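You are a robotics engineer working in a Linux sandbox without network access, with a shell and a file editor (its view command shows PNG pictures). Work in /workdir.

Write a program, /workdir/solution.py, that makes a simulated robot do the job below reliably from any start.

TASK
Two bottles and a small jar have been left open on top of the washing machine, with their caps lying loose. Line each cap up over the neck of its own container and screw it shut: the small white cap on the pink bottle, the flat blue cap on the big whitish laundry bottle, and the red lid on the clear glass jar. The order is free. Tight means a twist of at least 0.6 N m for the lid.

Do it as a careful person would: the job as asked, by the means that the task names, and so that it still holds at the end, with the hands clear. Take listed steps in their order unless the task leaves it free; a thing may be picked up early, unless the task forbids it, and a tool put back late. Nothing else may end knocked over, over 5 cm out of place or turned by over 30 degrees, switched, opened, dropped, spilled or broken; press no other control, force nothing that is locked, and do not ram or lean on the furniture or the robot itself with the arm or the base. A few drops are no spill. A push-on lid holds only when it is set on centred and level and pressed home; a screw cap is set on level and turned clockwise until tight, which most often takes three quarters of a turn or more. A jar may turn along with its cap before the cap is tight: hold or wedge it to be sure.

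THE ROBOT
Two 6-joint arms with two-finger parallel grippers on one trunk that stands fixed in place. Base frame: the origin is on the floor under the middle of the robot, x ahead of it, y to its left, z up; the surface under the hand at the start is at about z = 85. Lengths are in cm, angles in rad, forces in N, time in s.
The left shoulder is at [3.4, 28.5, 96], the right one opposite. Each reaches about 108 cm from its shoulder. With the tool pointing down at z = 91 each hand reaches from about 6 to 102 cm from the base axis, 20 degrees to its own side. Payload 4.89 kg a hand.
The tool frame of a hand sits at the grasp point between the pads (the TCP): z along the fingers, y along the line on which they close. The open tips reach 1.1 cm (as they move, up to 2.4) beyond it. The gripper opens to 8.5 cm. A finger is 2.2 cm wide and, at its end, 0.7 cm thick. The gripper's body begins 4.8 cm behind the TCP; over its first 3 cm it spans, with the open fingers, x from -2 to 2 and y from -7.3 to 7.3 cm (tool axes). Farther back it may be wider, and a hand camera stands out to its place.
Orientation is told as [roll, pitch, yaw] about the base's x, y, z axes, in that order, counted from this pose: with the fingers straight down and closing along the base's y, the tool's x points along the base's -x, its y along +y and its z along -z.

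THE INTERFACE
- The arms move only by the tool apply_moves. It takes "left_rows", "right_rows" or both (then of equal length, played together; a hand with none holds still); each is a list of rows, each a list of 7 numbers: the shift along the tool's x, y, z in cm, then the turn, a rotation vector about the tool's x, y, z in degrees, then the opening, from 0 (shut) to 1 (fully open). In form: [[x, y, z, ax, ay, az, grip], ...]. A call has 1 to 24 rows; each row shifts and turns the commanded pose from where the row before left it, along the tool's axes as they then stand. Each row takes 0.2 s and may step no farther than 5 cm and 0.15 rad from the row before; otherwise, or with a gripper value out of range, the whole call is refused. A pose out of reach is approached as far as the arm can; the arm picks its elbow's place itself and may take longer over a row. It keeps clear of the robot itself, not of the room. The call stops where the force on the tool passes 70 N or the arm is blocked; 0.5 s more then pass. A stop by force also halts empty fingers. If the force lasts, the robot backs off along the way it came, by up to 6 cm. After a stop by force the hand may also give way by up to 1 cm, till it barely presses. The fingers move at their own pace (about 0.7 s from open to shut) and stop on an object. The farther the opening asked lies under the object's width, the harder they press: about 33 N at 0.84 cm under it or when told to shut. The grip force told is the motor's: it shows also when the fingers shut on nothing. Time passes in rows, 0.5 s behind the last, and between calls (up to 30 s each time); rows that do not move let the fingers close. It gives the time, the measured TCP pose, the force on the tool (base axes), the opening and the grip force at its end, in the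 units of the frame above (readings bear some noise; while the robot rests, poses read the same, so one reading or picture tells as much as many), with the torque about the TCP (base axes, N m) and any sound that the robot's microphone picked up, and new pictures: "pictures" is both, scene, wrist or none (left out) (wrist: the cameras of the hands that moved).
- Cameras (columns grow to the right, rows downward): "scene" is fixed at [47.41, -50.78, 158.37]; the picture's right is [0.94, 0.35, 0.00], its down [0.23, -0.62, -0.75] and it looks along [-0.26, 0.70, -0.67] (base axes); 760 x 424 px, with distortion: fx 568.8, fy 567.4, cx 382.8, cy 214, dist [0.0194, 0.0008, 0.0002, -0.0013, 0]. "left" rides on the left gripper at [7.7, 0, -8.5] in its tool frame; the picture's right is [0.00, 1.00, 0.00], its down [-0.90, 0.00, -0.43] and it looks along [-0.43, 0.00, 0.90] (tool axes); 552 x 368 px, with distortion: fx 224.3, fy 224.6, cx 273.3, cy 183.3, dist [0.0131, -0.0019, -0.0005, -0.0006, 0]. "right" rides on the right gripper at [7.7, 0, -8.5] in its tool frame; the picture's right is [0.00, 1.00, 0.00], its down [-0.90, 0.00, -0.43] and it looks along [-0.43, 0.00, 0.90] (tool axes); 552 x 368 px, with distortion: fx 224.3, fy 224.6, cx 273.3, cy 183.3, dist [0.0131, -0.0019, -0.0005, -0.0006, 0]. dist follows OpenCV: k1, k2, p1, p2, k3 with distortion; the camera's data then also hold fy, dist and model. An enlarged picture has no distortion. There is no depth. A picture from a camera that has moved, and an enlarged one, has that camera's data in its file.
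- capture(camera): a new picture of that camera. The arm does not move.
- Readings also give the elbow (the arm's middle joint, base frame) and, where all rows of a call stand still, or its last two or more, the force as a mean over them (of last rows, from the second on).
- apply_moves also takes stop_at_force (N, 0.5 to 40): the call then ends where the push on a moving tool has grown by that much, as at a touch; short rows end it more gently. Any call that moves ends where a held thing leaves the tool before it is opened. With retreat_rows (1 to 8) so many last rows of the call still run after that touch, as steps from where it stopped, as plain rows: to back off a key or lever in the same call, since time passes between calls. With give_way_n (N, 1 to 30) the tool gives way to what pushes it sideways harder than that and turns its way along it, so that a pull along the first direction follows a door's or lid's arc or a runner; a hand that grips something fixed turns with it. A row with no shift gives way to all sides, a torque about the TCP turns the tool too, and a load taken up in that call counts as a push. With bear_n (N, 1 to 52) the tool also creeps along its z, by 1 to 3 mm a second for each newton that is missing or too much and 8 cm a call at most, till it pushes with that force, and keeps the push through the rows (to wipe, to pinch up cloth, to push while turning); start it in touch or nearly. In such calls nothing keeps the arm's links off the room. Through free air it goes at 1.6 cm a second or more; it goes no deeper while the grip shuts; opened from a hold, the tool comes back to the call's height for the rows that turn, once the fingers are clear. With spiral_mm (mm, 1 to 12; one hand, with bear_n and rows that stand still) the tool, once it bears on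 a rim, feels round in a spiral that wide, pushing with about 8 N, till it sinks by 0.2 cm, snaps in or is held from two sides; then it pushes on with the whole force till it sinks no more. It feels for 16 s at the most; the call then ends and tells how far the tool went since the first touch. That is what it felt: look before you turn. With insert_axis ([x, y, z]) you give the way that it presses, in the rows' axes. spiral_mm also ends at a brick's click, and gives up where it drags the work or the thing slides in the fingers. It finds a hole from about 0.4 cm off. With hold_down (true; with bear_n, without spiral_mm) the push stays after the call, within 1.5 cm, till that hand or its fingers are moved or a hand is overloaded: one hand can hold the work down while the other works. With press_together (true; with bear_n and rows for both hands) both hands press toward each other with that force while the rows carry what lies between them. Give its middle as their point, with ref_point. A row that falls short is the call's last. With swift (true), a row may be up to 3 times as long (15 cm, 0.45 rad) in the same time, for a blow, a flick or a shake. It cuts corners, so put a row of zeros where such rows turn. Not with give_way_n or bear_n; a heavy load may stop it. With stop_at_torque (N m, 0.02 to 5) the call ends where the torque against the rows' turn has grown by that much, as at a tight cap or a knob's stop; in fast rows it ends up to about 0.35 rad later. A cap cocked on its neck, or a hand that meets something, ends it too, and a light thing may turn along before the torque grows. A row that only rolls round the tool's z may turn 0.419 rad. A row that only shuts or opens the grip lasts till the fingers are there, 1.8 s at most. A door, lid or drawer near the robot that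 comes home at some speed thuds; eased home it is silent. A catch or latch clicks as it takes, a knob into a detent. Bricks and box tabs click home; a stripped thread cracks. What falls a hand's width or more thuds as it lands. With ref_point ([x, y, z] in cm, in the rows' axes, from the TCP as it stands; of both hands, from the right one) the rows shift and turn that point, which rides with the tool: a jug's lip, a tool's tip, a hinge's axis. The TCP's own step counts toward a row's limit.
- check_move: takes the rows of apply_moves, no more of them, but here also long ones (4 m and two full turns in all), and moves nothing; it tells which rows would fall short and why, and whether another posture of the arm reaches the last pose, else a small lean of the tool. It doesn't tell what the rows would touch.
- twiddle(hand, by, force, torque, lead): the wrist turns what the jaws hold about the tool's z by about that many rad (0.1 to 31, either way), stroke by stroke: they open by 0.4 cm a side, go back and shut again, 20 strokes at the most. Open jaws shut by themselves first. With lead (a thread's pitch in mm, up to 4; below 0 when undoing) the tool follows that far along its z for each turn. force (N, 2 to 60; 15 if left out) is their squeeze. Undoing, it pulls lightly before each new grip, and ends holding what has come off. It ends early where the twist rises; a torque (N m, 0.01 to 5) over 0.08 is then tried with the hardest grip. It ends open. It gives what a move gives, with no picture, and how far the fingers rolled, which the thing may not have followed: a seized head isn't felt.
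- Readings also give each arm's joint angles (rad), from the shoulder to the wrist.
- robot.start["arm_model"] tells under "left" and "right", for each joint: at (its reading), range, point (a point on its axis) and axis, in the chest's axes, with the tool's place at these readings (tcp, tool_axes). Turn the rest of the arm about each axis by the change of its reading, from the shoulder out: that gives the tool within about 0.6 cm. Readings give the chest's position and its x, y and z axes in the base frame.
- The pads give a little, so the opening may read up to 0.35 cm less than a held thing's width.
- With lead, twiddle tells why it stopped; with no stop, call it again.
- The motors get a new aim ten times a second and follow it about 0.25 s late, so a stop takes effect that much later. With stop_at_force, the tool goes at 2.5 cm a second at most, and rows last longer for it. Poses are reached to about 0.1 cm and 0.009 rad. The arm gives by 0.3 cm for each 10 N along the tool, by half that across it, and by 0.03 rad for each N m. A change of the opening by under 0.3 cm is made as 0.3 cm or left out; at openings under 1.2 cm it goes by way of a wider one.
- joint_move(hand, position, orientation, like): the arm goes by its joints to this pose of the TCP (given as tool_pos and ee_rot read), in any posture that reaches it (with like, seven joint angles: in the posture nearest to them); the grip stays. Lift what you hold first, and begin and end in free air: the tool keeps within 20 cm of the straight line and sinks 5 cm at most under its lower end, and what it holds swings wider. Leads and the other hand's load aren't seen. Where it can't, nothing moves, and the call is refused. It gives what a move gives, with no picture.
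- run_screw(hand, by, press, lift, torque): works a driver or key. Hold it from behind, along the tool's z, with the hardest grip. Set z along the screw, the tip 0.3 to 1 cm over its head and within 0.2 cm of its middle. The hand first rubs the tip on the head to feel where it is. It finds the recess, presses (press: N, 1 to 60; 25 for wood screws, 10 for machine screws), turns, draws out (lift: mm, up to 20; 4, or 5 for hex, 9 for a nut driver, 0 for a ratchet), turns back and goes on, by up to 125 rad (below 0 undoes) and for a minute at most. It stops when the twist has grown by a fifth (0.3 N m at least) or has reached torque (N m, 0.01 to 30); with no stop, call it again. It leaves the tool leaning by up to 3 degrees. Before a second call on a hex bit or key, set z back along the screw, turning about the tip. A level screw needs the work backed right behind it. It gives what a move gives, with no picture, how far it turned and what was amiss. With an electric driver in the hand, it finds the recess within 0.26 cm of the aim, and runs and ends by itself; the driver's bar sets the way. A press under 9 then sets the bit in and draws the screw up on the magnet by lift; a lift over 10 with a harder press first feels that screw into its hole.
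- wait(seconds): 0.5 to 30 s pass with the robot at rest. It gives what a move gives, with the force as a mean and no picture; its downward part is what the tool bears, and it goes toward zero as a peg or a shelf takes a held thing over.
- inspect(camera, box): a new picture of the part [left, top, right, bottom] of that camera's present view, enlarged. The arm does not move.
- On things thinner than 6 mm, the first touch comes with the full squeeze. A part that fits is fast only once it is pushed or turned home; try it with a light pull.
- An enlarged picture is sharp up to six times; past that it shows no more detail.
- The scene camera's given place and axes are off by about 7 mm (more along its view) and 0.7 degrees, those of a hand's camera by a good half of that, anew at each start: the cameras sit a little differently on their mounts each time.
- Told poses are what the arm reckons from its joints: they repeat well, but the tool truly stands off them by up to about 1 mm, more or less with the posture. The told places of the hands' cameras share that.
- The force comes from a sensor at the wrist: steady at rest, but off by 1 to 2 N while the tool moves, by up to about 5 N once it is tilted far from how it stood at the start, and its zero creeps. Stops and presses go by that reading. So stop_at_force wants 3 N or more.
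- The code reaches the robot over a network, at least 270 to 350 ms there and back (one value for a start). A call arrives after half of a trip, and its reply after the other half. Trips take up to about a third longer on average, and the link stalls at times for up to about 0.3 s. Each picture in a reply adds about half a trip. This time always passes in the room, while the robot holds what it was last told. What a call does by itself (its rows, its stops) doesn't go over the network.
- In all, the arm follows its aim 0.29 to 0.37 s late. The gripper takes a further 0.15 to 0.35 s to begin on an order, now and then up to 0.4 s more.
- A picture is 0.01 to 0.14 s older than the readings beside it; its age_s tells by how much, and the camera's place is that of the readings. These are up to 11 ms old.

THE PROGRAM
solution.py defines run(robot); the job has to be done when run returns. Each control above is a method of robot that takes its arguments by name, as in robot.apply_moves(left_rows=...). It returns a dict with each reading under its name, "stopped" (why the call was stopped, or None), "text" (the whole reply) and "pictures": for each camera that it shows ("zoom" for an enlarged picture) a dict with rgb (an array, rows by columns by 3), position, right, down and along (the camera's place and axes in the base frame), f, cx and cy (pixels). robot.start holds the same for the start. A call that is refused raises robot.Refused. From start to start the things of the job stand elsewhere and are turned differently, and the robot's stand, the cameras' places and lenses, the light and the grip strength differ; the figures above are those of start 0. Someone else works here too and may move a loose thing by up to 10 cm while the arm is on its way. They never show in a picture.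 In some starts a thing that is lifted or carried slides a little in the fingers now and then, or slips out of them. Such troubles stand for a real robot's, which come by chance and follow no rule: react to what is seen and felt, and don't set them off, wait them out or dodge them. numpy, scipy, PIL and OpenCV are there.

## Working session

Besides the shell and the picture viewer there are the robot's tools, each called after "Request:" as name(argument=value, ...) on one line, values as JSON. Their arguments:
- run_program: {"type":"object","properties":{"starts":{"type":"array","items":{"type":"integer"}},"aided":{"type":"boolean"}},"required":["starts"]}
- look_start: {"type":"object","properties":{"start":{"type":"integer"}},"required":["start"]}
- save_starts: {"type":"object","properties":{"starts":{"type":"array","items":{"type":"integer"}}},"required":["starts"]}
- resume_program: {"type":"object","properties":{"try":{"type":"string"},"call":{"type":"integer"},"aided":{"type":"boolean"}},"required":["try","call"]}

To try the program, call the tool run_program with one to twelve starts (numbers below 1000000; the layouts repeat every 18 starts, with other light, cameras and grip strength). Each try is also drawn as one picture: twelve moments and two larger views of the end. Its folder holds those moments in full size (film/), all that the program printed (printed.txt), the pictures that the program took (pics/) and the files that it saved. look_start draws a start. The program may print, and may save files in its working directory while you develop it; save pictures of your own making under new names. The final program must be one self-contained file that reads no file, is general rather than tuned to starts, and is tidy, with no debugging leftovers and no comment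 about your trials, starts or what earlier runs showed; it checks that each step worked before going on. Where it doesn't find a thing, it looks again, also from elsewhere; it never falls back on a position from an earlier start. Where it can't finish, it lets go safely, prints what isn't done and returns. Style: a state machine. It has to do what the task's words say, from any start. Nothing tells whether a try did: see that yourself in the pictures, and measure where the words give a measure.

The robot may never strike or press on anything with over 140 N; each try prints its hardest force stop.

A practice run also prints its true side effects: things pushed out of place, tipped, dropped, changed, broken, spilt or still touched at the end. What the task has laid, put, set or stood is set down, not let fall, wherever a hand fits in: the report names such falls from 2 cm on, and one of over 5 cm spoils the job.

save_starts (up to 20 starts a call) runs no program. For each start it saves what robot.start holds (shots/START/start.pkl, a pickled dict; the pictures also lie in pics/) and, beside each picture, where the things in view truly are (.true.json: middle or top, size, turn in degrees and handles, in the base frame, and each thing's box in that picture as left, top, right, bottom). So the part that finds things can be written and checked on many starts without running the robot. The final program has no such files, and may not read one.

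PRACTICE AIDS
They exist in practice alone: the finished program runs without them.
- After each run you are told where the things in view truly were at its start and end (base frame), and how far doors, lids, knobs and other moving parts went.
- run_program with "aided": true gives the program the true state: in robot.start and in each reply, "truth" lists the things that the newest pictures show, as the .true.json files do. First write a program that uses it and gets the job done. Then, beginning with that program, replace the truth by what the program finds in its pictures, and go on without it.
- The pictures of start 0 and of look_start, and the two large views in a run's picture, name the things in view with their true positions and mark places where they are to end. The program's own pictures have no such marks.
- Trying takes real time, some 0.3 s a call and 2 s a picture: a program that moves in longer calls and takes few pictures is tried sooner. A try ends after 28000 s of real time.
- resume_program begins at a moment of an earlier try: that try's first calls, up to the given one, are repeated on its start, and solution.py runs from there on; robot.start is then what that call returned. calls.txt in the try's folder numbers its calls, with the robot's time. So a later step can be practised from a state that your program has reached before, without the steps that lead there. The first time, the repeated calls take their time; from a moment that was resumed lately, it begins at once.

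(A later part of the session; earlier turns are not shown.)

Request:
run_program(starts=[5], aided=true)

```text
start 5: the program ran to its end; ended at 337 s after 174 calls; force stops 0; side effects: none; picture: runs/008_start5/film.png
truly, at the start (base frame, cm): polish remover bottle middle [63.1, 27.5, 92.4], turned -71.0 degrees; laundry liquid bottle middle [58.8, -5.0, 94.9], turned 111.0 degrees; blend jar middle [53.5, 8.1, 88.0], turned 92.0 degrees; fabric rinse bottle middle [67.4, 30.8, 141.2], turned -91.0 degrees; wash powder box middle [67.9, 12.9, 140.5], turned -89.0 degrees; wash powder box middle [67.9, -5.6, 140.5], turned -89.0 degrees; stain soak bottle middle [66.7, -22.8, 139.7], turned -82.0 degrees; lid middle [44.1, -10.0, 85.6], turned -90.0 degrees; stain soak bottle middle [66.9, -32.8, 139.7], turned -85.0 degrees; lid middle [45.1, 3.0, 85.8], turned -90.0 degrees; hand towel middle [61.5, 58.3, 115.2], its own corners [[51.1, 57.0, 103.3], [72.0, 56.3, 104.3], [70.9, 60.2, 103.7], [50.6, 58.9, 104.8]], 8% lying open; lid middle [45.1, 18.0, 85.8], turned -90.0 degrees
truly, at the end (base frame, cm): polish remover bottle middle [62.8, 27.4, 92.4], turned -76.0 degrees; laundry liquid bottle middle [59.3, -5.1, 94.9], turned 120.0 degrees; blend jar middle [53.5, 8.1, 88.0], turned 92.0 degrees; hand towel middle [61.5, 58.3, 115.2], its own corners [[51.1, 57.0, 103.3], [72.0, 56.3, 104.3], [70.9, 60.2, 103.7], [50.6, 58.9, 104.8]], 8% lying open; stain soak bottle middle [66.9, -32.8, 139.7], turned -85.0 degrees; stain soak bottle middle [66.5, -43.6, 139.7], turned -79.0 degrees; lid middle [62.8, 27.4, 99.3], turned 170.0 degrees; fabric rinse bottle middle [67.4, 30.8, 141.2], turned -91.0 degrees; stain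 soak bottle middle [66.7, -22.8, 139.7], turned -82.0 degrees; hand towel middle [3.5, 58.3, 115.2], its own corners [[-7.7, 56.7, 104.1], [13.1, 56.9, 103.8], [13.8, 59.7, 104.1], [-6.1, 59.7, 103.9]], 8% lying open; used towel middle [49.1, -49.1, 85.3], its own corners [[32.2, -34.7, 85.3], [34.6, -64.8, 85.4], [65.0, -63.0, 85.3], [62.5, -32.8, 85.4]], 100% lying open; lid middle [59.3, -5.1, 104.3], turned -50.0 degrees; wash powder box middle [67.9, 12.9, 140.5], turned -89.0 degrees
truly, parts that move: washing machine program dial turns from 0 (shut) to 315 (open) degrees: 0 at the start, 0 to 0 on the way, 0 at the end; tumble dryer water tank slides from 0 (shut) to 200 (open) mm: 0 at the start, 0 to 0 on the way, 0 at the end; washing machine soap drawer slides from 0 (shut) to 200 (open) mm: 0 at the start, 0 to 0 on the way, 0 at the end; tumble dryer program dial turns from 0 (shut) to 315 (open) degrees: 0 at the start, 0 to 0 on the way, 0 at the end
268.6 r p=[49.78, 22.65, 101.26] yaw=60.2 F=[-1.5, -0.5, -0.3] T=[0.01, 0.05, 0.93] w=3.13 g=40.1 pink [49.7, 22.7, 92.4] yaw -77.0 tilt 0 | whit [49.7, 22.6, 99.4] yaw 167.0 tilt 0
 plain turn t=270.4 r p=[49.81, 22.68, 101.26] yaw=54.1 F=[-2.4, 0.1, -0.1] T=[-0.05, 0.07, 0.77] w=3.17 g=39.8 pink [49.7, 22.7, 92.4] yaw -77.0 tilt 0 | whit [49.7, 22.7, 99.4] yaw 168.0 tilt 0
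 plain turn t=272.3 r p=[49.8, 22.69, 101.25] yaw=47.8 F=[-2.1, 0.6, -0.1] T=[-0.05, 0.08, 0.69] w=3.17 g=39.4 pink [49.7, 22.7, 92.4] yaw -77.0 tilt 0 | whit [49.7, 22.7, 99.4] yaw 168.0 tilt 0
 plain turn t=274.1 r p=[49.82, 22.71, 101.26] yaw=41.8 F=[-0.8, 0.1, -0.1] T=[-0.01, -0.02, 0.64] w=3.13 g=39.3 pink [49.7, 22.7, 92.4] yaw -76.0 tilt 0 | whit [49.7, 22.7, 99.4] yaw 168.0 tilt 0
twiddle t=292.0 r p=[49.87, 22.64, 101.31] yaw=28.0 F=[-0.3, 0.1, -0.1] T=[-0.02, -0.03, 0.0] w=4.64 g=0.1 STOP the twist at the wrist rose to the torque asked for ['fingers rolled: 0.105', 'strokes: 2', 'stopped: the twist at the wrist rose to the torque asked for'] pink [49.7, 22.7, 92.4] yaw -75.0 tilt 0 | whit [49.7, 22.7, 99.4] yaw 171.0 tilt 0
twiddle t=300.7 r p=[49.8, 22.59, 101.34] yaw=-29.1 F=[-0.2, -0.2, -0.2] T=[0.0, -0.02, -0.02] w=4.75 g=0.1 ['fingers rolled: 0.995', 'strokes: 1'] pink [49.7, 22.7, 92.4] yaw -76.0 tilt 0 | whit [49.6, 22.7, 99.4] yaw 170.0 tilt 0
twiddle t=309.7 r p=[49.68, 22.43, 101.35] yaw=-86.4 F=[-0.3, -0.1, 0.0] T=[0.01, -0.03, 0.01] w=4.72 g=0.2 ['fingers rolled: 0.995', 'strokes: 1'] pink [49.7, 22.7, 92.4] yaw -76.0 tilt 0 | whit [49.6, 22.7, 99.4] yaw 170.0 tilt 0
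up t=311.6 r p=[49.8, 22.75, 103.95] yaw=-86.4 F=[0.1, -0.2, -0.4] T=[0.03, 0.02, 0.0] w=4.43 g=0.1 pink [49.7, 22.7, 92.4] yaw -76.0 tilt 0 | whit [49.6, 22.7, 99.4] yaw 170.0 tilt 0
lifted t=320.6 l p=[49.19, 22.76, 93.63] yaw=-0.5 F=[1.0, -0.1, -1.5] T=[0.0, 0.11, -0.06] w=5.18 g=37.9 pink [49.7, 22.8, 92.8] yaw -76.0 tilt 0
carried t=325.2 l p=[62.45, 27.53, 93.59] yaw=-0.5 F=[1.0, -0.4, -1.9] T=[0.04, 0.07, -0.01] w=5.18 g=37.9 pink [62.9, 27.5, 92.8] yaw -76.0 tilt 0
down t=327.1 l p=[62.33, 27.53, 93.23] yaw=0.3 F=[1.8, 0.0, 0.8] T=[0.04, 0.18, -0.04] w=5.18 g=37.4 pink [62.8, 27.5, 92.4] yaw -76.0 tilt 0
released t=329.3 l p=[62.35, 27.42, 93.23] yaw=0.2 F=[1.2, 0.0, 0.1] T=[-0.01, 0.13, -0.05] w=8.03 g=0.0 
backed t=331.1 l p=[55.53, 27.61, 97.16] yaw=0.3 F=[1.3, -0.1, -0.4] T=[0.01, 0.07, -0.05] w=8.03 g=0.1 pink [62.8, 27.4, 92.4] yaw -76.0 tilt 0 | whit [62.8, 27.4, 99.3] yaw 170.0 tilt 0
```

```bash
cd /workdir; cut -c1-400 runs/008_start5/printed.txt | sed -e 's/ F=/ F/; s/, /,/g; s/ tilt 0//g; s/\.0 / /g; s/ t=[0-9.]* / /; s/ g=[0-9.]*//'
```

```text
===== laundry bottle left -7.5 20 False [51.28245903 -2.26383885] (np.float64(195.0),np.float64(-135.0))
at hold l p=[58.87,-4.65,96.1] yaw=-8 F[1.9,0.2,0.9] T=[0.0,0.24,-0.11] w=8.53 
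held l p=[58.9,-4.68,96.18] yaw=-7.7 F[1.6,0.0,1.0] T=[-0.06,0.24,-0.13] w=8.03 laun [59.3,-4.7,94.9] yaw 117.0
lifted l p=[58.97,-4.69,96.46] yaw=-7.8 F[2.1,0.3,-3.0] T=[0.0,0.25,-0.15] w=8.03 laun [59.3,-4.7,95.2] yaw 117.0
carried l p=[51.27,-2.27,96.74] yaw=-7.7 F[2.5,-0.3,-3.4] T=[0.03,0.2,-0.07] w=8.03 laun [51.6,-2.4,95.5] yaw 117.0
down l p=[51.37,-2.33,96.18] yaw=-7.7 F[2.2,0.3,-0.7] T=[0.01,0.24,-0.13] w=8.03 laun [51.7,-2.4,94.9] yaw 117.0
picked r p=[45.1,17.92,91.36] yaw=-112.7 F[0.3,-0.1,-0.9] T=[0.01,0.05,0.0] w=4.32 blue [45.0,18.0,89.7] yaw -90.0
hover r p=[51.85,-2.18,108.81] yaw=-164.9 F[0.2,-0.1,-0.8] T=[0.03,0.03,-0.01] w=4.32 laun [51.7,-2.4,94.9] yaw 117 | blue [51.9,-2.1,107.2] yaw -142.0
set r p=[51.84,-2.15,107.23] yaw=-165 F[0.3,0.0,0.4] T=[-0.01,0.05,0.01] w=4.32 STOP stopped in row 8 (right hand): the force on the tool changed laun [51.7,-2.4,94.9] yaw 117 | blue [51.9,-2.1,105.6] yaw -142.0
spiral r p=[51.68,-2.38,106.31] yaw=-165 F[0.6,-0.6,0.9] T=[0.0,0.02,-0.02] w=4.32 STOP stopped in row 3 (right hand): it sank and bears again,or i ['the right tool went since the first touch: [-0.17,-0.24,-0.95]'] laun [51.7,-2.3,94.9] yaw 118 | blue [51.7,-2.3,104.7] yaw -142.0
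opened r p=[51.69,-2.37,106.31] yaw=-165.1 F[0.1,0.0,-0.2] T=[-0.02,0.01,0.01] w=5.62 laun [51.7,-2.3,94.9] yaw 118 | blue [51.7,-2.3,104.7] yaw -142.0
centre r p=[51.69,-2.37,106.18] yaw=-165.1 F[0.0,0.0,-0.1] T=[0.0,0.03,0.01] w=5.62 
centre r p=[51.7,-2.38,106.12] yaw=-164.6 F[-0.1,0.3,0.1] T=[-0.04,0.02,0.02] w=5.62 
ran r p=[51.78,-2.39,105.89] yaw=0.3 F[1.1,0.7,7.5] T=[0.35,0.13,0.05] w=4.32 laun [51.7,-2.4,94.9] yaw 117 | blue [51.7,-2.3,104.4] yaw 24.0
ran r p=[51.77,-2.38,105.84] yaw=-53.1 F[0.4,0.0,0.1] T=[0.07,0.0,-0.34] w=4.32 STOP stopped in row 13 (right hand): the torque grew by the amoun laun [51.7,-2.3,94.9] yaw 118 | blue [51.7,-2.3,104.4] yaw -29.0
 turn r p=[51.78,-2.38,105.82] yaw=-57.5 F[-1.1,-1.9,10.8] T=[0.07,0.04,0.4] w=4.32 laun [51.7,-2.3,94.9] yaw 116 | blue [51.7,-2.3,104.4] yaw -33.0
 turn r p=[51.83,-2.37,105.82] yaw=-63.1 F[-0.8,-1.4,8.2] T=[-0.04,-0.15,0.63] w=4.32 laun [51.7,-2.3,94.9] yaw 116 | blue [51.8,-2.3,104.4] yaw -38.0
 turn r p=[51.79,-2.4,105.8] yaw=-68.6 F[-0.7,-1.6,8.4] T=[-0.07,-0.06,0.84] w=4.28 laun [51.7,-2.3,94.9] yaw 115 | blue [51.7,-2.3,104.4] yaw -43.0
 turn r p=[51.79,-2.39,105.79] yaw=-74.3 F[-1.2,-3.5,6.5] T=[-0.12,0.08,1.06] w=4.28 laun [51.7,-2.3,94.9] yaw 115 | blue [51.7,-2.3,104.4] yaw -48.0
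 turn r p=[51.76,-2.41,105.78] yaw=-80.3 F[-1.0,-3.6,6.9] T=[-0.26,0.07,1.12] w=4.28 laun [51.7,-2.3,94.9] yaw 115 | blue [51.7,-2.3,104.4] yaw -54.0
opened r p=[51.74,-2.35,105.42] yaw=-82.3 F[-0.3,0.3,0.0] T=[-0.05,-0.02,0.0] w=5.62 
centre r p=[51.67,-2.46,106.06] yaw=67.8 F[0.0,0.3,-0.4] T=[-0.06,0.02,0.0] w=5.62 
centre r p=[51.67,-2.37,106.05] yaw=67.8 F[0.1,0.2,-0.6] T=[-0.04,0.03,-0.01] w=5.62 
 plain turn r p=[51.74,-2.37,106.07] yaw=63.6 F[-0.1,-0.3,0.3] T=[-0.02,0.02,1.18] w=4.36 laun [51.7,-2.4,94.9] yaw 116 | blue [51.7,-2.3,104.4] yaw -54.0
 plain turn r p=[51.75,-2.31,106.04] yaw=57.4 F[0.1,0.1,0.3] T=[0.02,0.03,1.02] w=4.32 laun [51.7,-2.4,94.9] yaw 117 | blue [51.7,-2.3,104.4] yaw -53.0
 plain turn r p=[51.75,-2.32,106.04] yaw=51.3 F[0.7,-0.8,0.3] T=[-0.01,0.08,0.83] w=4.32 laun [51.7,-2.4,94.9] yaw 118 | blue [51.7,-2.4,104.4] yaw -52.0
 plain turn r p=[51.75,-2.29,106.08] yaw=46.1 F[0.6,0.0,-0.4] T=[-0.04,0.06,1.35] w=4.28 laun [51.7,-2.4,94.9] yaw 117 | blue [51.6,-2.3,104.4] yaw -53.0
 plain turn r p=[51.73,-2.35,106.04] yaw=39.9 F[-0.2,-0.1,-0.3] T=[0.0,0.02,1.24] w=4.36 laun [51.7,-2.4,94.9] yaw 117 | blue [51.7,-2.3,104.4] yaw -53.0
 plain turn r p=[51.75,-2.32,106.03] yaw=33.3 F[-0.1,-0.1,0.3] T=[-0.02,-0.01,0.97] w=4.36 laun [51.7,-2.4,94.9] yaw 118 | blue [51.7,-2.3,104.4] yaw -52.0
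twiddle r p=[51.75,-2.35,106.09] yaw=24.4 F[0.2,0.0,0.3] T=[-0.03,0.05,0.01] w=6.41 STOP the twist at the wrist rose to the torque asked for ['fingers rolled: 0.017','strokes: 2','stopped: the twist at the wrist rose to the torque asked for'] laun [51.7,-2.4,94.9] yaw 117 | blue [51.7,-2.3,104.4] yaw -52.0
twiddle r p=[51.74,-2.34,106.13] yaw=16.2 F[0.2,-0.2,-0.2] T=[0.02,0.04,0.0] w=6.34 STOP the twist at the wrist rose to the torque asked for ['fingers rolled: 0.017','strokes: 2','stopped: the twist at the wrist rose to the torque asked for'] laun [51.7,-2.3,94.9] yaw 117 | blue [51.6,-2.3,104.4] yaw -52.0
twiddle r p=[51.73,-2.45,106.17] yaw=-41.4 F[0.1,0.2,0.1] T=[-0.02,0.02,-0.02] w=6.44 ['fingers rolled: 0.995','strokes: 1'] laun [51.7,-2.3,94.9] yaw 117 | blue [51.6,-2.3,104.4] yaw -52.0
up r p=[51.74,-2.42,108.79] yaw=-41.4 F[-0.1,0.4,-0.6] T=[-0.05,0.0,0.0] w=5.65 laun [51.7,-2.3,94.9] yaw 117 | blue [51.6,-2.3,104.4] yaw -52.0
lifted l p=[51.37,-2.27,96.58] yaw=-7.3 F[2.4,0.3,-3.0] T=[0.01,0.29,-0.15] w=7.99 laun [51.7,-2.3,95.3] yaw 117.0
carried l p=[58.87,-5.04,96.57] yaw=-7.3 F[2.0,-0.1,-2.7] T=[0.04,0.3,-0.08] w=7.99 laun [59.3,-5.1,95.3] yaw 117.0
down l p=[58.87,-5.04,96.25] yaw=-8.4 F[1.9,-0.2,-3.2] T=[0.02,0.22,-0.05] w=7.99 laun [59.2,-5.1,95.0] yaw 118 tilt 1
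released l p=[58.87,-5.05,96.25] yaw=-8.3 F[2.4,0.0,0.6] T=[0.01,0.23,-0.09] w=8.53 
backed l p=[51.5,-3.93,98.86] yaw=-6.9 F[2.2,0.0,0.8] T=[0.02,0.27,-0.12] w=8.53 laun [59.3,-5.1,94.9] yaw 120 | blue [59.3,-5.1,104.3] yaw -50.0
===== pink bottle left 0 30 False [49.94430331 22.71171799] (np.float64(210.0),np.float64(-120.0))
at hold l p=[62.53,27.57,93.23] yaw=0.6 F[0.8,-0.3,0.8] T=[0.02,0.2,-0.03] w=8.03 
held l p=[62.5,27.57,93.23] yaw=0.4 F[0.6,-0.3,0.3] T=[0.02,0.13,-0.03] w=5.26 pink [63.1,27.5,92.4] yaw -71.0
lifted l p=[62.54,27.57,93.54] yaw=0.5 F[1.1,-0.6,-1.4] T=[0.04,0.13,0.02] w=5.26 pink [63.1,27.5,92.7] yaw -71.0
carried l p=[49.18,22.74,93.64] yaw=0 F[1.3,0.0,-0.8] T=[0.02,0.22,-0.05] w=5.26 pink [49.8,22.7,92.8] yaw -72.0
down l p=[49.2,22.72,93.25] yaw=-0.3 F[1.7,0.3,0.0] T=[-0.02,0.23,-0.08] w=5.26 pink [49.8,22.7,92.4] yaw -72.0
picked r p=[45.08,2.97,91.59] yaw=37.5 F[-0.3,0.1,0.0] T=[-0.03,-0.02,-0.01] w=3.13 whit [45.1,3.0,89.8] yaw -90.0
hover r p=[49.98,22.92,103.92] yaw=-149.6 F[-0.3,-0.2,0.0] T=[0.02,-0.03,0.0] w=3.13 pink [49.8,22.7,92.4] yaw -72 | whit [49.9,22.9,102.1] yaw 83.0
set r p=[49.99,22.91,102.43] yaw=-149.6 F[-0.1,-0.3,0.4] T=[0.03,0.01,-0.01] w=3.13 STOP stopped in row 8 (right hand): the force on the tool changed pink [49.8,22.7,92.4] yaw -72 | whit [49.9,23.0,100.6] yaw 83.0
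spiral r p=[49.75,22.72,101.47] yaw=-149.7 F[0.3,-0.4,0.6] T=[0.1,0.01,0.01] w=3.13 STOP stopped in row 3 (right hand): it sank and bears again,or i ['the right tool went since the first touch: [-0.28,-0.21,-0.95]'] pink [49.7,22.7,92.4] yaw -73 | whit [49.7,22.8,99.7] yaw 83.0
opened r p=[49.76,22.72,101.47] yaw=-149.7 F[-0.1,-0.5,0.0] T=[0.05,0.0,0.01] w=4.39 pink [49.7,22.7,92.4] yaw -73 | whit [49.7,22.7,99.7] yaw 83.0
centre r p=[49.82,22.71,101.29] yaw=-150.2 F[-0.2,0.0,0.5] T=[-0.02,-0.02,0.0] w=4.39 
centre r p=[49.74,22.73,101.28] yaw=-149.6 F[-0.2,-0.1,0.0] T=[-0.01,-0.01,0.0] w=4.39 
ran r p=[49.82,22.69,101.05] yaw=15.4 F[-0.6,0.3,7.4] T=[-0.17,-0.09,0.03] w=3.13 pink [49.8,22.7,92.4] yaw -73 | whit [49.8,22.7,99.4] yaw -112.0
ran r p=[49.75,22.66,101.01] yaw=-43.9 F[-0.3,0.3,1.0] T=[0.05,0.01,-0.2] w=3.13 STOP stopped in row 14 (right hand): the torque grew by the amoun pink [49.7,22.7,92.4] yaw -73 | whit [49.7,22.7,99.4] yaw -171.0
 turn r p=[49.77,22.66,101.0] yaw=-48.9 F[-0.5,-1.0,9.9] T=[-0.03,0.08,0.27] w=3.13 pink [49.8,22.7,92.4] yaw -73 | whit [49.7,22.7,99.4] yaw -177.0
 turn r p=[49.77,22.65,100.99] yaw=-54.5 F[0.0,-1.0,7.7] T=[-0.01,0.1,0.33] w=3.13 pink [49.8,22.7,92.4] yaw -73 | whit [49.7,22.7,99.4] yaw 178.0
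 turn r p=[49.78,22.65,100.98] yaw=-60.5 F[-0.4,-0.7,7.8] T=[-0.04,0.02,0.33] w=3.13 pink [49.8,22.7,92.4] yaw -73 | whit [49.7,22.7,99.4] yaw 172.0
 turn r p=[49.71,22.64,100.97] yaw=-66 F[-1.4,-1.1,7.7] T=[-0.01,0.12,0.82] w=3.13 pink [49.7,22.7,92.4] yaw -77 | whit [49.7,22.7,99.4] yaw 168.0
 turn r p=[49.74,22.65,100.94] yaw=-71.8 F[-1.0,-1.3,7.4] T=[-0.03,0.03,0.81] w=3.17 pink [49.7,22.7,92.4] yaw -77 | whit [49.7,22.7,99.3] yaw 168.0
opened r p=[49.71,22.65,100.94] yaw=-71.9 F[-0.2,-0.2,-0.2] T=[0.02,-0.01,-0.01] w=4.43 
centre r p=[49.7,22.76,101.14] yaw=76.6 F[-0.2,0.0,-0.3] T=[0.0,0.0,-0.01] w=4.43 
centre r p=[49.8,22.66,101.25] yaw=76.6 F[-0.3,0.0,-0.4] T=[-0.02,-0.01,0.0] w=4.43 
 plain turn r p=[49.77,22.63,101.26] yaw=71.7 F[-2.8,-0.7,-0.1] T=[0.0,0.09,0.61] w=3.13 pink [49.7,22.7,92.4] yaw -76 | whit [49.7,22.7,99.4] yaw 168.0
 plain turn r p=[49.78,22.65,101.26] yaw=66 F[-3.0,-0.2,0.0] T=[0.02,0.05,0.74] w=3.13 pink [49.7,22.7,92.4] yaw -77 | whit [49.7,22.7,99.4] yaw 168.0
 plain turn r p=[49.78,22.65,101.26] yaw=60.2 F[-1.5,-0.5,-0.3] T=[0.01,0.05,0.93] w=3.13 pink [49.7,22.7,92.4] yaw -77 | whit [49.7,22.6,99.4] yaw 167.0
 plain turn r p=[49.81,22.68,101.26] yaw=54.1 F[-2.4,0.1,-0.1] T=[-0.05,0.07,0.77] w=3.17 pink [49.7,22.7,92.4] yaw -77 | whit [49.7,22.7,99.4] yaw 168.0
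 plain turn r p=[49.8,22.69,101.25] yaw=47.8 F[-2.1,0.6,-0.1] T=[-0.05,0.08,0.69] w=3.17 pink [49.7,22.7,92.4] yaw -77 | whit [49.7,22.7,99.4] yaw 168.0
 plain turn r p=[49.82,22.71,101.26] yaw=41.8 F[-0.8,0.1,-0.1] T=[-0.01,-0.02,0.64] w=3.13 pink [49.7,22.7,92.4] yaw -76 | whit [49.7,22.7,99.4] yaw 168.0
twiddle r p=[49.87,22.64,101.31] yaw=28 F[-0.3,0.1,-0.1] T=[-0.02,-0.03,0.0] w=4.64 STOP the twist at the wrist rose to the torque asked for ['fingers rolled: 0.105','strokes: 2','stopped: the twist at the wrist rose to the torque asked for'] pink [49.7,22.7,92.4] yaw -75 | whit [49.7,22.7,99.4] yaw 171.0
twiddle r p=[49.8,22.59,101.34] yaw=-29.1 F[-0.2,-0.2,-0.2] T=[0.0,-0.02,-0.02] w=4.75 ['fingers rolled: 0.995','strokes: 1'] pink [49.7,22.7,92.4] yaw -76 | whit [49.6,22.7,99.4] yaw 170.0
twiddle r p=[49.68,22.43,101.35] yaw=-86.4 F[-0.3,-0.1,0.0] T=[0.01,-0.03,0.01] w=4.72 ['fingers rolled: 0.995','strokes: 1'] pink [49.7,22.7,92.4] yaw -76 | whit [49.6,22.7,99.4] yaw 170.0
up r p=[49.8,22.75,103.95] yaw=-86.4 F[0.1,-0.2,-0.4] T=[0.03,0.02,0.0] w=4.43 pink [49.7,22.7,92.4] yaw -76 | whit [49.6,22.7,99.4] yaw 170.0
lifted l p=[49.19,22.76,93.63] yaw=-0.5 F[1.0,-0.1,-1.5] T=[0.0,0.11,-0.06] w=5.18 pink [49.7,22.8,92.8] yaw -76.0
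carried l p=[62.45,27.53,93.59] yaw=-0.5 F[1.0,-0.4,-1.9] T=[0.04,0.07,-0.01] w=5.18 pink [62.9,27.5,92.8] yaw -76.0
down l p=[62.33,27.53,93.23] yaw=0.3 F[1.8,0.0,0.8] T=[0.04,0.18,-0.04] w=5.18 pink [62.8,27.5,92.4] yaw -76.0
released l p=[62.35,27.42,93.23] yaw=0.2 F[1.2,0.0,0.1] T=[-0.01,0.13,-0.05] w=8.03 
backed l p=[55.53,27.61,97.16] yaw=0.3 F[1.3,-0.1,-0.4] T=[0.01,0.07,-0.05] w=8.03 pink [62.8,27.4,92.4] yaw -76 | whit [62.8,27.4,99.3] yaw 170.0
```

```bash
cd /workdir && ls -la . dev runs shots | head -120 && cat dev/p1_geometry.py
```

```text
.:
total 72
drwxr-xr-x  8 agent agent  4096 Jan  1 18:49 .
drwxr-xr-x 22 root  root   4096 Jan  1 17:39 ..
drwxr-xr-x  2 agent agent  4096 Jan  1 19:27 dev
drwxr-xr-x  2 agent agent  4096 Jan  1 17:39 pics
drwxr-xr-x  9 agent agent  4096 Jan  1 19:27 runs
drwxr-xr-x 20 agent agent  4096 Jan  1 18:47 shots
-rw-r--r--  1 agent agent 34884 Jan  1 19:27 solution.py
drwxr-xr-x  3 agent agent  4096 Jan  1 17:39 start0
-rw-r--r--  1 agent agent   676 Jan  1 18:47 tools_list.py
drwxr-xr-x  2 agent agent  4096 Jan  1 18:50 v

dev:
total 84
drwxr-xr-x 2 agent agent  4096 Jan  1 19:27 .
drwxr-xr-x 8 agent agent  4096 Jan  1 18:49 ..
-rw-r--r-- 1 agent agent  3481 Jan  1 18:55 base.py
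-rw-r--r-- 1 agent agent  3051 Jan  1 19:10 dbg.py
-rw-r--r-- 1 agent agent  1422 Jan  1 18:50 m1.py
-rw-r--r-- 1 agent agent  1051 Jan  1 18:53 m2.py
-rw-r--r-- 1 agent agent   804 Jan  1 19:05 m3.py
-rw-r--r-- 1 agent agent   591 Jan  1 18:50 mont.py
-rw-r--r-- 1 agent agent 11532 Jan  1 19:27 p1_geometry.py
-rw-r--r-- 1 agent agent 14110 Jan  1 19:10 p2_planning.py
-rw-r--r-- 1 agent agent  4068 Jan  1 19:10 p3_driver.py
-rw-r--r-- 1 agent agent  1393 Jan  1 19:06 t1.py
-rw-r--r-- 1 agent agent  1283 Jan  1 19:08 t2.py
-rw-r--r-- 1 agent agent   932 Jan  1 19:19 t3.py
-rw-r--r-- 1 agent agent  2123 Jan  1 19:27 x1.py
-rw-r--r-- 1 agent agent   908 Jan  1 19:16 x2.py

runs:
total 36
drwxr-xr-x 9 agent agent 4096 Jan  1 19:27 .
drwxr-xr-x 8 agent agent 4096 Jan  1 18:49 ..
drwxr-xr-x 4 agent agent 4096 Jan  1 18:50 002_start0
drwxr-xr-x 4 agent agent 4096 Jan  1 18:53 003_start0
drwxr-xr-x 4 agent agent 4096 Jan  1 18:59 004_start0
drwxr-xr-x 4 agent agent 4096 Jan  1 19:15 005_start5
drwxr-xr-x 4 agent agent 4096 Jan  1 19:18 006_start5
drwxr-xr-x 4 agent agent 4096 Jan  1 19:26 007_start5
drwxr-xr-x 4 agent agent 4096 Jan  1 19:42 008_start5

shots:
total 80
drwxr-xr-x 20 agent agent 4096 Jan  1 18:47 .
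drwxr-xr-x  8 agent agent 4096 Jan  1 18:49 ..
drwxr-xr-x  3 agent agent 4096 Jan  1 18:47 0
drwxr-xr-x  3 agent agent 4096 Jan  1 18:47 1
drwxr-xr-x  3 agent agent 4096 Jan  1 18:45 10
drwxr-xr-x  3 agent agent 4096 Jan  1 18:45 11
drwxr-xr-x  3 agent agent 4096 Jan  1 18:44 12
drwxr-xr-x  3 agent agent 4096 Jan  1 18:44 13
drwxr-xr-x  3 agent agent 4096 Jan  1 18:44 14
drwxr-xr-x  3 agent agent 4096 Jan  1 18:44 15
drwxr-xr-x  3 agent agent 4096 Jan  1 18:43 16
drwxr-xr-x  3 agent agent 4096 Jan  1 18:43 17
drwxr-xr-x  3 agent agent 4096 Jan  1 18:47 2
drwxr-xr-x  3 agent agent 4096 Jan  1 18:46 3
drwxr-xr-x  3 agent agent 4096 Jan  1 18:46 4
drwxr-xr-x  3 agent agent 4096 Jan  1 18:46 5
drwxr-xr-x  3 agent agent 4096 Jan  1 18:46 6
drwxr-xr-x  3 agent agent 4096 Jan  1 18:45 7
drwxr-xr-x  3 agent agent 4096 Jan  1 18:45 8
drwxr-xr-x  3 agent agent 4096 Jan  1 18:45 9
"""Screws three loose caps onto their containers on top of the washing machine.

For each container one hand holds it from the side while the other sets the cap
on from above and turns it until the wrist feels that it is tight.  Everything is
found in the hand cameras' pictures, and every move is checked beforehand against
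a model of the arms, the room and the things on the top.

Lengths are in cm, forces in N, torques in N m; places are in the base frame.
"""
import heapq
import itertools
from dataclasses import dataclass, field

import cv2
import numpy as np
from scipy.optimize import least_squares
from scipy.spatial.distance import cdist
from scipy.spatial.transform import Rotation

# ------------------------------------------------------------------ the things

HANDS = ("left", "right")
OTHER = {"left": "right", "right": "left"}
OPEN = 8.5
UP = np.array([0.0, 0.0, 1.0])
TOP_Z = 85.0

# Upright round things as stacks of (radius, height of the upper end).
SHAPES = {
    "pink bottle": ((2.7, 10.8), (2.2, 11.9), (1.6, 15.5)),
    "laundry bottle": ((4.2, 13.5), (3.7, 14.6), (3.1, 15.9), (2.5, 17.0), (2.2, 20.5)),
    "jar": ((3.2, 3.9), (2.7, 6.6)),
    "dosing cup": ((3.1, 6.1),),
    "white cap": ((1.6, 1.6),),
    "blue cap": ((2.2, 1.6),),
    "red lid": ((2.7, 1.3),),
}


@dataclass(frozen=True)
class Job:
    """A container, its cap, and how the container is held."""
    container: str
    cap: str
    rim: float           # height of the neck's rim
    hold_height: float   # where the holding pads cross the container's axis
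    hold_width: float
    hold_ahead: float    # how far beyond the holding hand's TCP that axis lies
    hold_dips: tuple     # degrees by which the holding fingers may point down

    @property
    def cap_radius(self):
        return SHAPES[self.cap][0][0]

    @property
    def cap_height(self):
        return SHAPES[self.cap][0][1]


JOBS = (
    Job("pink bottle", "white cap", 14.8, 7.8, 5.4, 0.8, (20, 30, 40)),
    Job("laundry bottle", "blue cap", 19.8, 11.2, 8.4, -0.1, (10, 20, 30)),
    Job("jar", "red lid", 6.0, 2.1, 6.4, 0.9, (24, 30, 41)),
)

# -------------------------------------------------------------------- geometry

FINGERS_DOWN = np.diag([-1.0, 1.0, -1.0])


def turn(axis, degrees):
    return Rotation.from_euler(axis, degrees, degrees=True).as_matrix()


def attitude(azimuth, dip=90.0, camera_up=False):
    """Tool axes for fingers that point toward an azimuth and dip below the level."""
    axes = turn("z", azimuth) @ turn("y", dip - 90.0) @ FINGERS_DOWN
    return axes @ np.diag([-1.0, -1.0, 1.0]) if camera_up else axes


def at_height(xy, height):
    return np.array([xy[0], xy[1], TOP_Z + height])


def unit(vector):
    return vector / np.linalg.norm(vector, axis=-1, keepdims=True)


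def dot(a, b):
    return np.sum(a * b, axis=-1)


def tip_reach(width):
    """How far the finger tips reach beyond the TCP at this opening."""
    return np.sqrt(33.05 - (width / 2 - 0.55) ** 2) - 3.3


def hand_spheres(width):
    """The gripper with its camera as rows of x, y, z, radius in the tool frame."""
    half, tip = width / 2, tip_reach(width)
    knuckle = np.array([half + 0.85, tip - 4.4])
    heel = np.array([min(half + 2.7, 6.7), tip - 5.0])
    hinge = np.array([6.1 + 0.06 * width, -7.0 - 0.2 * width])
    rows = []
    for side in (-1, 1):
        for x in (-0.6, 0.6):
            rows.append((x, side * (half + 0.4), tip - 0.5, 0.55))
            rows += [(x, side * (half + 0.7), tip - back, 0.75) for back in (1.4, 2.4, 3.4)]
            outer = [knuckle, *np.linspace(heel, hinge, 4)]
            rows += [(x, side * y, z, 0.85) for y, z in outer]
            inner = np.linspace(knuckle, (1.3, -7.9), 5)
            rows += [(2.1 * x, side * y, z, 0.75) for y, z in inner]
        rows += [(0, side * 1.0, -6.3, 1.7), (0, side * 2.5, -8.3, 2.0)]
        for y in (side * 0.8,):
            rows += [(-4.5, y, z, 1.15) for z in (-9.3, -11.2)]
            rows += [(x, y, z, 1.05) for x, z in ((7.3, -9.6), (8.4, -9.1), (7.9, -10.8), (9.0, -10.3))]
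    rows += [(5.5, 0, -11.4, 1.1), (0, 0, -12.3, 3.9), (0, 0, -14.8, 3.9)]
    return np.array(rows)


class Arm:
    """Closed-form kinematics of one arm; the right one is the left one mirrored."""

    JOINTS = (0, 1, 3, 4, 5, 6)
    BULGES = np.array([(0, 0, -12.3, 3.9), (8.1, 0, -9.9, 2.6), (-4.2, 0, -10.2, 2.6),
                       (0, -6.3, -8.0, 1.6), (0, 6.3, -8.0, 1.6)])

    def __init__(self, hand, start):
        model = start["arm_model"][hand]
        point, axis = np.array(model["point"]), np.array(model["axis"])
        self.mirror = np.array([1.0, 1.0 if hand == "left" else -1.0, 1.0])
        self.base = (point[0] + start["chest position"]) * self.mirror
        self.upper = np.linalg.norm(np.cross(point[3] - point[1], axis[1]))
        self.fore = np.linalg.norm(np.cross(point[4] - point[3], axis[1]))
        self.offset = abs(dot(point[5] - point[0], axis[1]))
        self.wrist = abs(dot(point[6] - point[5], axis[5]))
        self.tool = abs(dot(np.array(model["tcp"]) - point[5], axis[6]))
        limits = np.array(model["range"])[list(self.JOINTS)]
        self.low, self.high = limits[:, 0] + 0.08, limits[:, 1] - 0.08
        self.low[2], self.low[4], self.high[4] = 0.35, 0.3, np.pi - 0.3

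    def allows(self, joints):
        """Whether the joints are in range and the gripper stays off its own forearm."""
        _, elbow_at, fore_end, *_ = self._chain(joints)
        position, axes = self.forward(joints)
        bulges = (position[..., None, :] + self.BULGES[:, :3] @ np.swapaxes(axes, -1, -2)) * self.mirror
        offsets, forearm = bulges - fore_end[..., None, :], unit(elbow_at - fore_end)[..., None, :]
        gaps = np.linalg.norm(offsets - np.maximum(dot(offsets, forearm), 0)[..., None] * forearm, axis=-1)
        unfolded = np.all(gaps - self.BULGES[:, 3] >= 6.0, axis=-1)
        return unfolded & np.all((joints >= self.low) & (joints <= self.high), axis=-1)

    def inverse(self, position, axes):
        """Joint angles for tool poses; those out of reach break the joints' limits."""
        x_axis, z_axis = axes[..., 0] * self.mirror, axes[..., 2] * self.mirror
        centre = position * self.mirror - self.tool * z_axis - self.base
        x_axis, z_axis, centre = np.broadcast_arrays(x_axis, z_axis, centre)
        span = np.maximum(np.hypot(centre[..., 0], centre[..., 1]), self.offset)
        pan = -np.arctan2(centre[..., 1], centre[..., 0]) - np.arcsin(self.offset / span)
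        out, across = self._plane(pan)
        link = unit(np.cross(z_axis, across) + 1e-12)
        pitch = np.arctan2(-link[..., 2], dot(link, out))
        reach = dot(centre - self.wrist * link, out)
        rise = (centre - self.wrist * link)[..., 2]
        cosine = (reach ** 2 + rise ** 2 - self.upper ** 2 - self.fore ** 2) / (2 * self.upper * self.fore)
        elbow = np.arccos(np.clip(cosine, -1, 1))
        lift = np.arctan2(reach, rise) - np.arctan2(self.fore * np.sin(elbow), self.upper + self.fore * np.cos(elbow))
        bend = (lift + elbow - pitch - self.low[3]) % (2 * np.pi) + self.low[3]
        swing = np.arccos(np.clip(-dot(z_axis, across), -1, 1))
        roll = np.arctan2(dot(z_axis, np.cross(link, x_axis)), -dot(link, x_axis))
        return np.stack([pan, lift, elbow, bend, swing, roll], axis=-1)

    @staticmethod
    def _plane(pan):
        cos, sin, zero = np.cos(pan), np.sin(pan), np.zeros_like(pan)
        return np.stack([cos, -sin, zero], axis=-1), np.stack([sin, cos, zero], axis=-1)

    def _chain(self, joints):
        out, across = self._plane(joints[..., 0])
        lift, elbow, bend, swing, roll = (joints[..., i, None] for i in range(1, 6))
        elbow_at = self.base + self.upper * (out * np.sin(lift) + UP * np.cos(lift))
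        fore_end = elbow_at + self.fore * (out * np.sin(lift + elbow) + UP * np.cos(lift + elbow))
        link = out * np.cos(lift + elbow - bend) - UP * np.sin(lift + elbow - bend)
        z_axis = -across * np.cos(swing) - np.cross(link, across) * np.sin(swing)
        x_axis = -link * np.cos(roll) + np.cross(z_axis, link) * np.sin(roll)
        centre = fore_end - self.offset * across + self.wrist * link
        return across, elbow_at, fore_end, link, centre, x_axis, z_axis

    def forward(self, joints):
        """The TCP's place and the tool's axes."""
        *_, centre, x_axis, z_axis = self._chain(joints)
        x_axis, z_axis = x_axis * self.mirror, z_axis * self.mirror
        axes = np.stack([x_axis, np.cross(z_axis, x_axis), z_axis], axis=-1)
        return centre * self.mirror + self.tool * z_axis, axes

    def spheres(self, joints, width, load=()):
        """Centres and radii of spheres that cover the arm, the hand and its load."""
        across, elbow_at, fore_end, link, centre, _, z_axis = self._chain(joints)
        shoulder = np.broadcast_to(self.base, across.shape)
        tubes = (
            (shoulder - 13.8 * across + 0.25 * (elbow_at - shoulder), elbow_at - 13.8 * across, 5.5, 6),
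            (elbow_at - 14.7 * across, elbow_at - 1.0 * across, 6.2, 3),
            (elbow_at - 0.7 * across, fore_end - 0.7 * across, 4.5, 10),
            (fore_end + 1.3 * across, fore_end - self.offset * across, 4.4, 5),
            (centre - (self.wrist + 2.0) * link, centre + 1.0 * link, 4.4, 5),
            (centre - 2.0 * z_axis, centre + 7.0 * z_axis, 4.3, 4),
        )
        centres = [np.linspace(a, b, n, axis=-2) * self.mirror for a, b, _, n in tubes]
        radii = [np.full(n, radius) for *_, radius, n in tubes]
        position, axes = self.forward(joints)
        hand = np.vstack([hand_spheres(width), *load])
        centres.append(position[..., None, :] + hand[:, :3] @ np.swapaxes(axes, -1, -2))
        return np.concatenate(centres, axis=-2), np.concatenate(radii + [hand[:, 3]])


@dataclass
class Room:
    """The fixed surroundings, measured from the washer top's front right corner."""
    corner: np.ndarray

    SIZE = (54.5, 59.5)
    SHELF_FRONT, SHELF_UNDERSIDE = 34.8, 42.8
    BACK_WALL, LEFT_WALL = 55.5, 74.0   # up to the plug and to the towels
    MAST_RADIUS = 4.0

    def on_top(self, xy, border):
        inside = np.asarray(xy) - self.corner
        return np.all((inside >= border) & (inside <= np.array(self.SIZE) - border), axis=-1)

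    def distance(self, points):
        """To the shelf, the walls and the robot's mast."""
        x, y, z = points[..., 0], points[..., 1], points[..., 2]
        shelf = box_distance(self.corner[0] + self.SHELF_FRONT - x, TOP_Z + self.SHELF_UNDERSIDE - z)
        walls = np.minimum(self.corner[0] + self.BACK_WALL - x, self.corner[1] + self.LEFT_WALL - y)
        return np.minimum(np.minimum(shelf, walls), np.hypot(x, y) - self.MAST_RADIUS)


def box_distance(a, b):
    """Signed distance to the quadrant where both a and b are below zero."""
    return np.hypot(np.maximum(a, 0), np.maximum(b, 0)) + np.minimum(np.maximum(a, b), 0)


def thing_distance(points, name, xy):
    radial = np.hypot(points[..., 0] - xy[0], points[..., 1] - xy[1])
    height = points[..., 2] - TOP_Z
    return np.min([box_distance(radial - radius, height - top) for radius, top in SHAPES[name]], axis=0)


def gap_between(body, other):
    """Least gap between each of several sphere sets and one other set."""
    (centres, radii), (other_centres, other_radii) = body, other
    gaps = cdist(centres.reshape(-1, 3), other_centres) - other_radii
    return np.min(gaps.min(axis=1).reshape(centres.shape[:-1]) - radii, axis=-1)
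```

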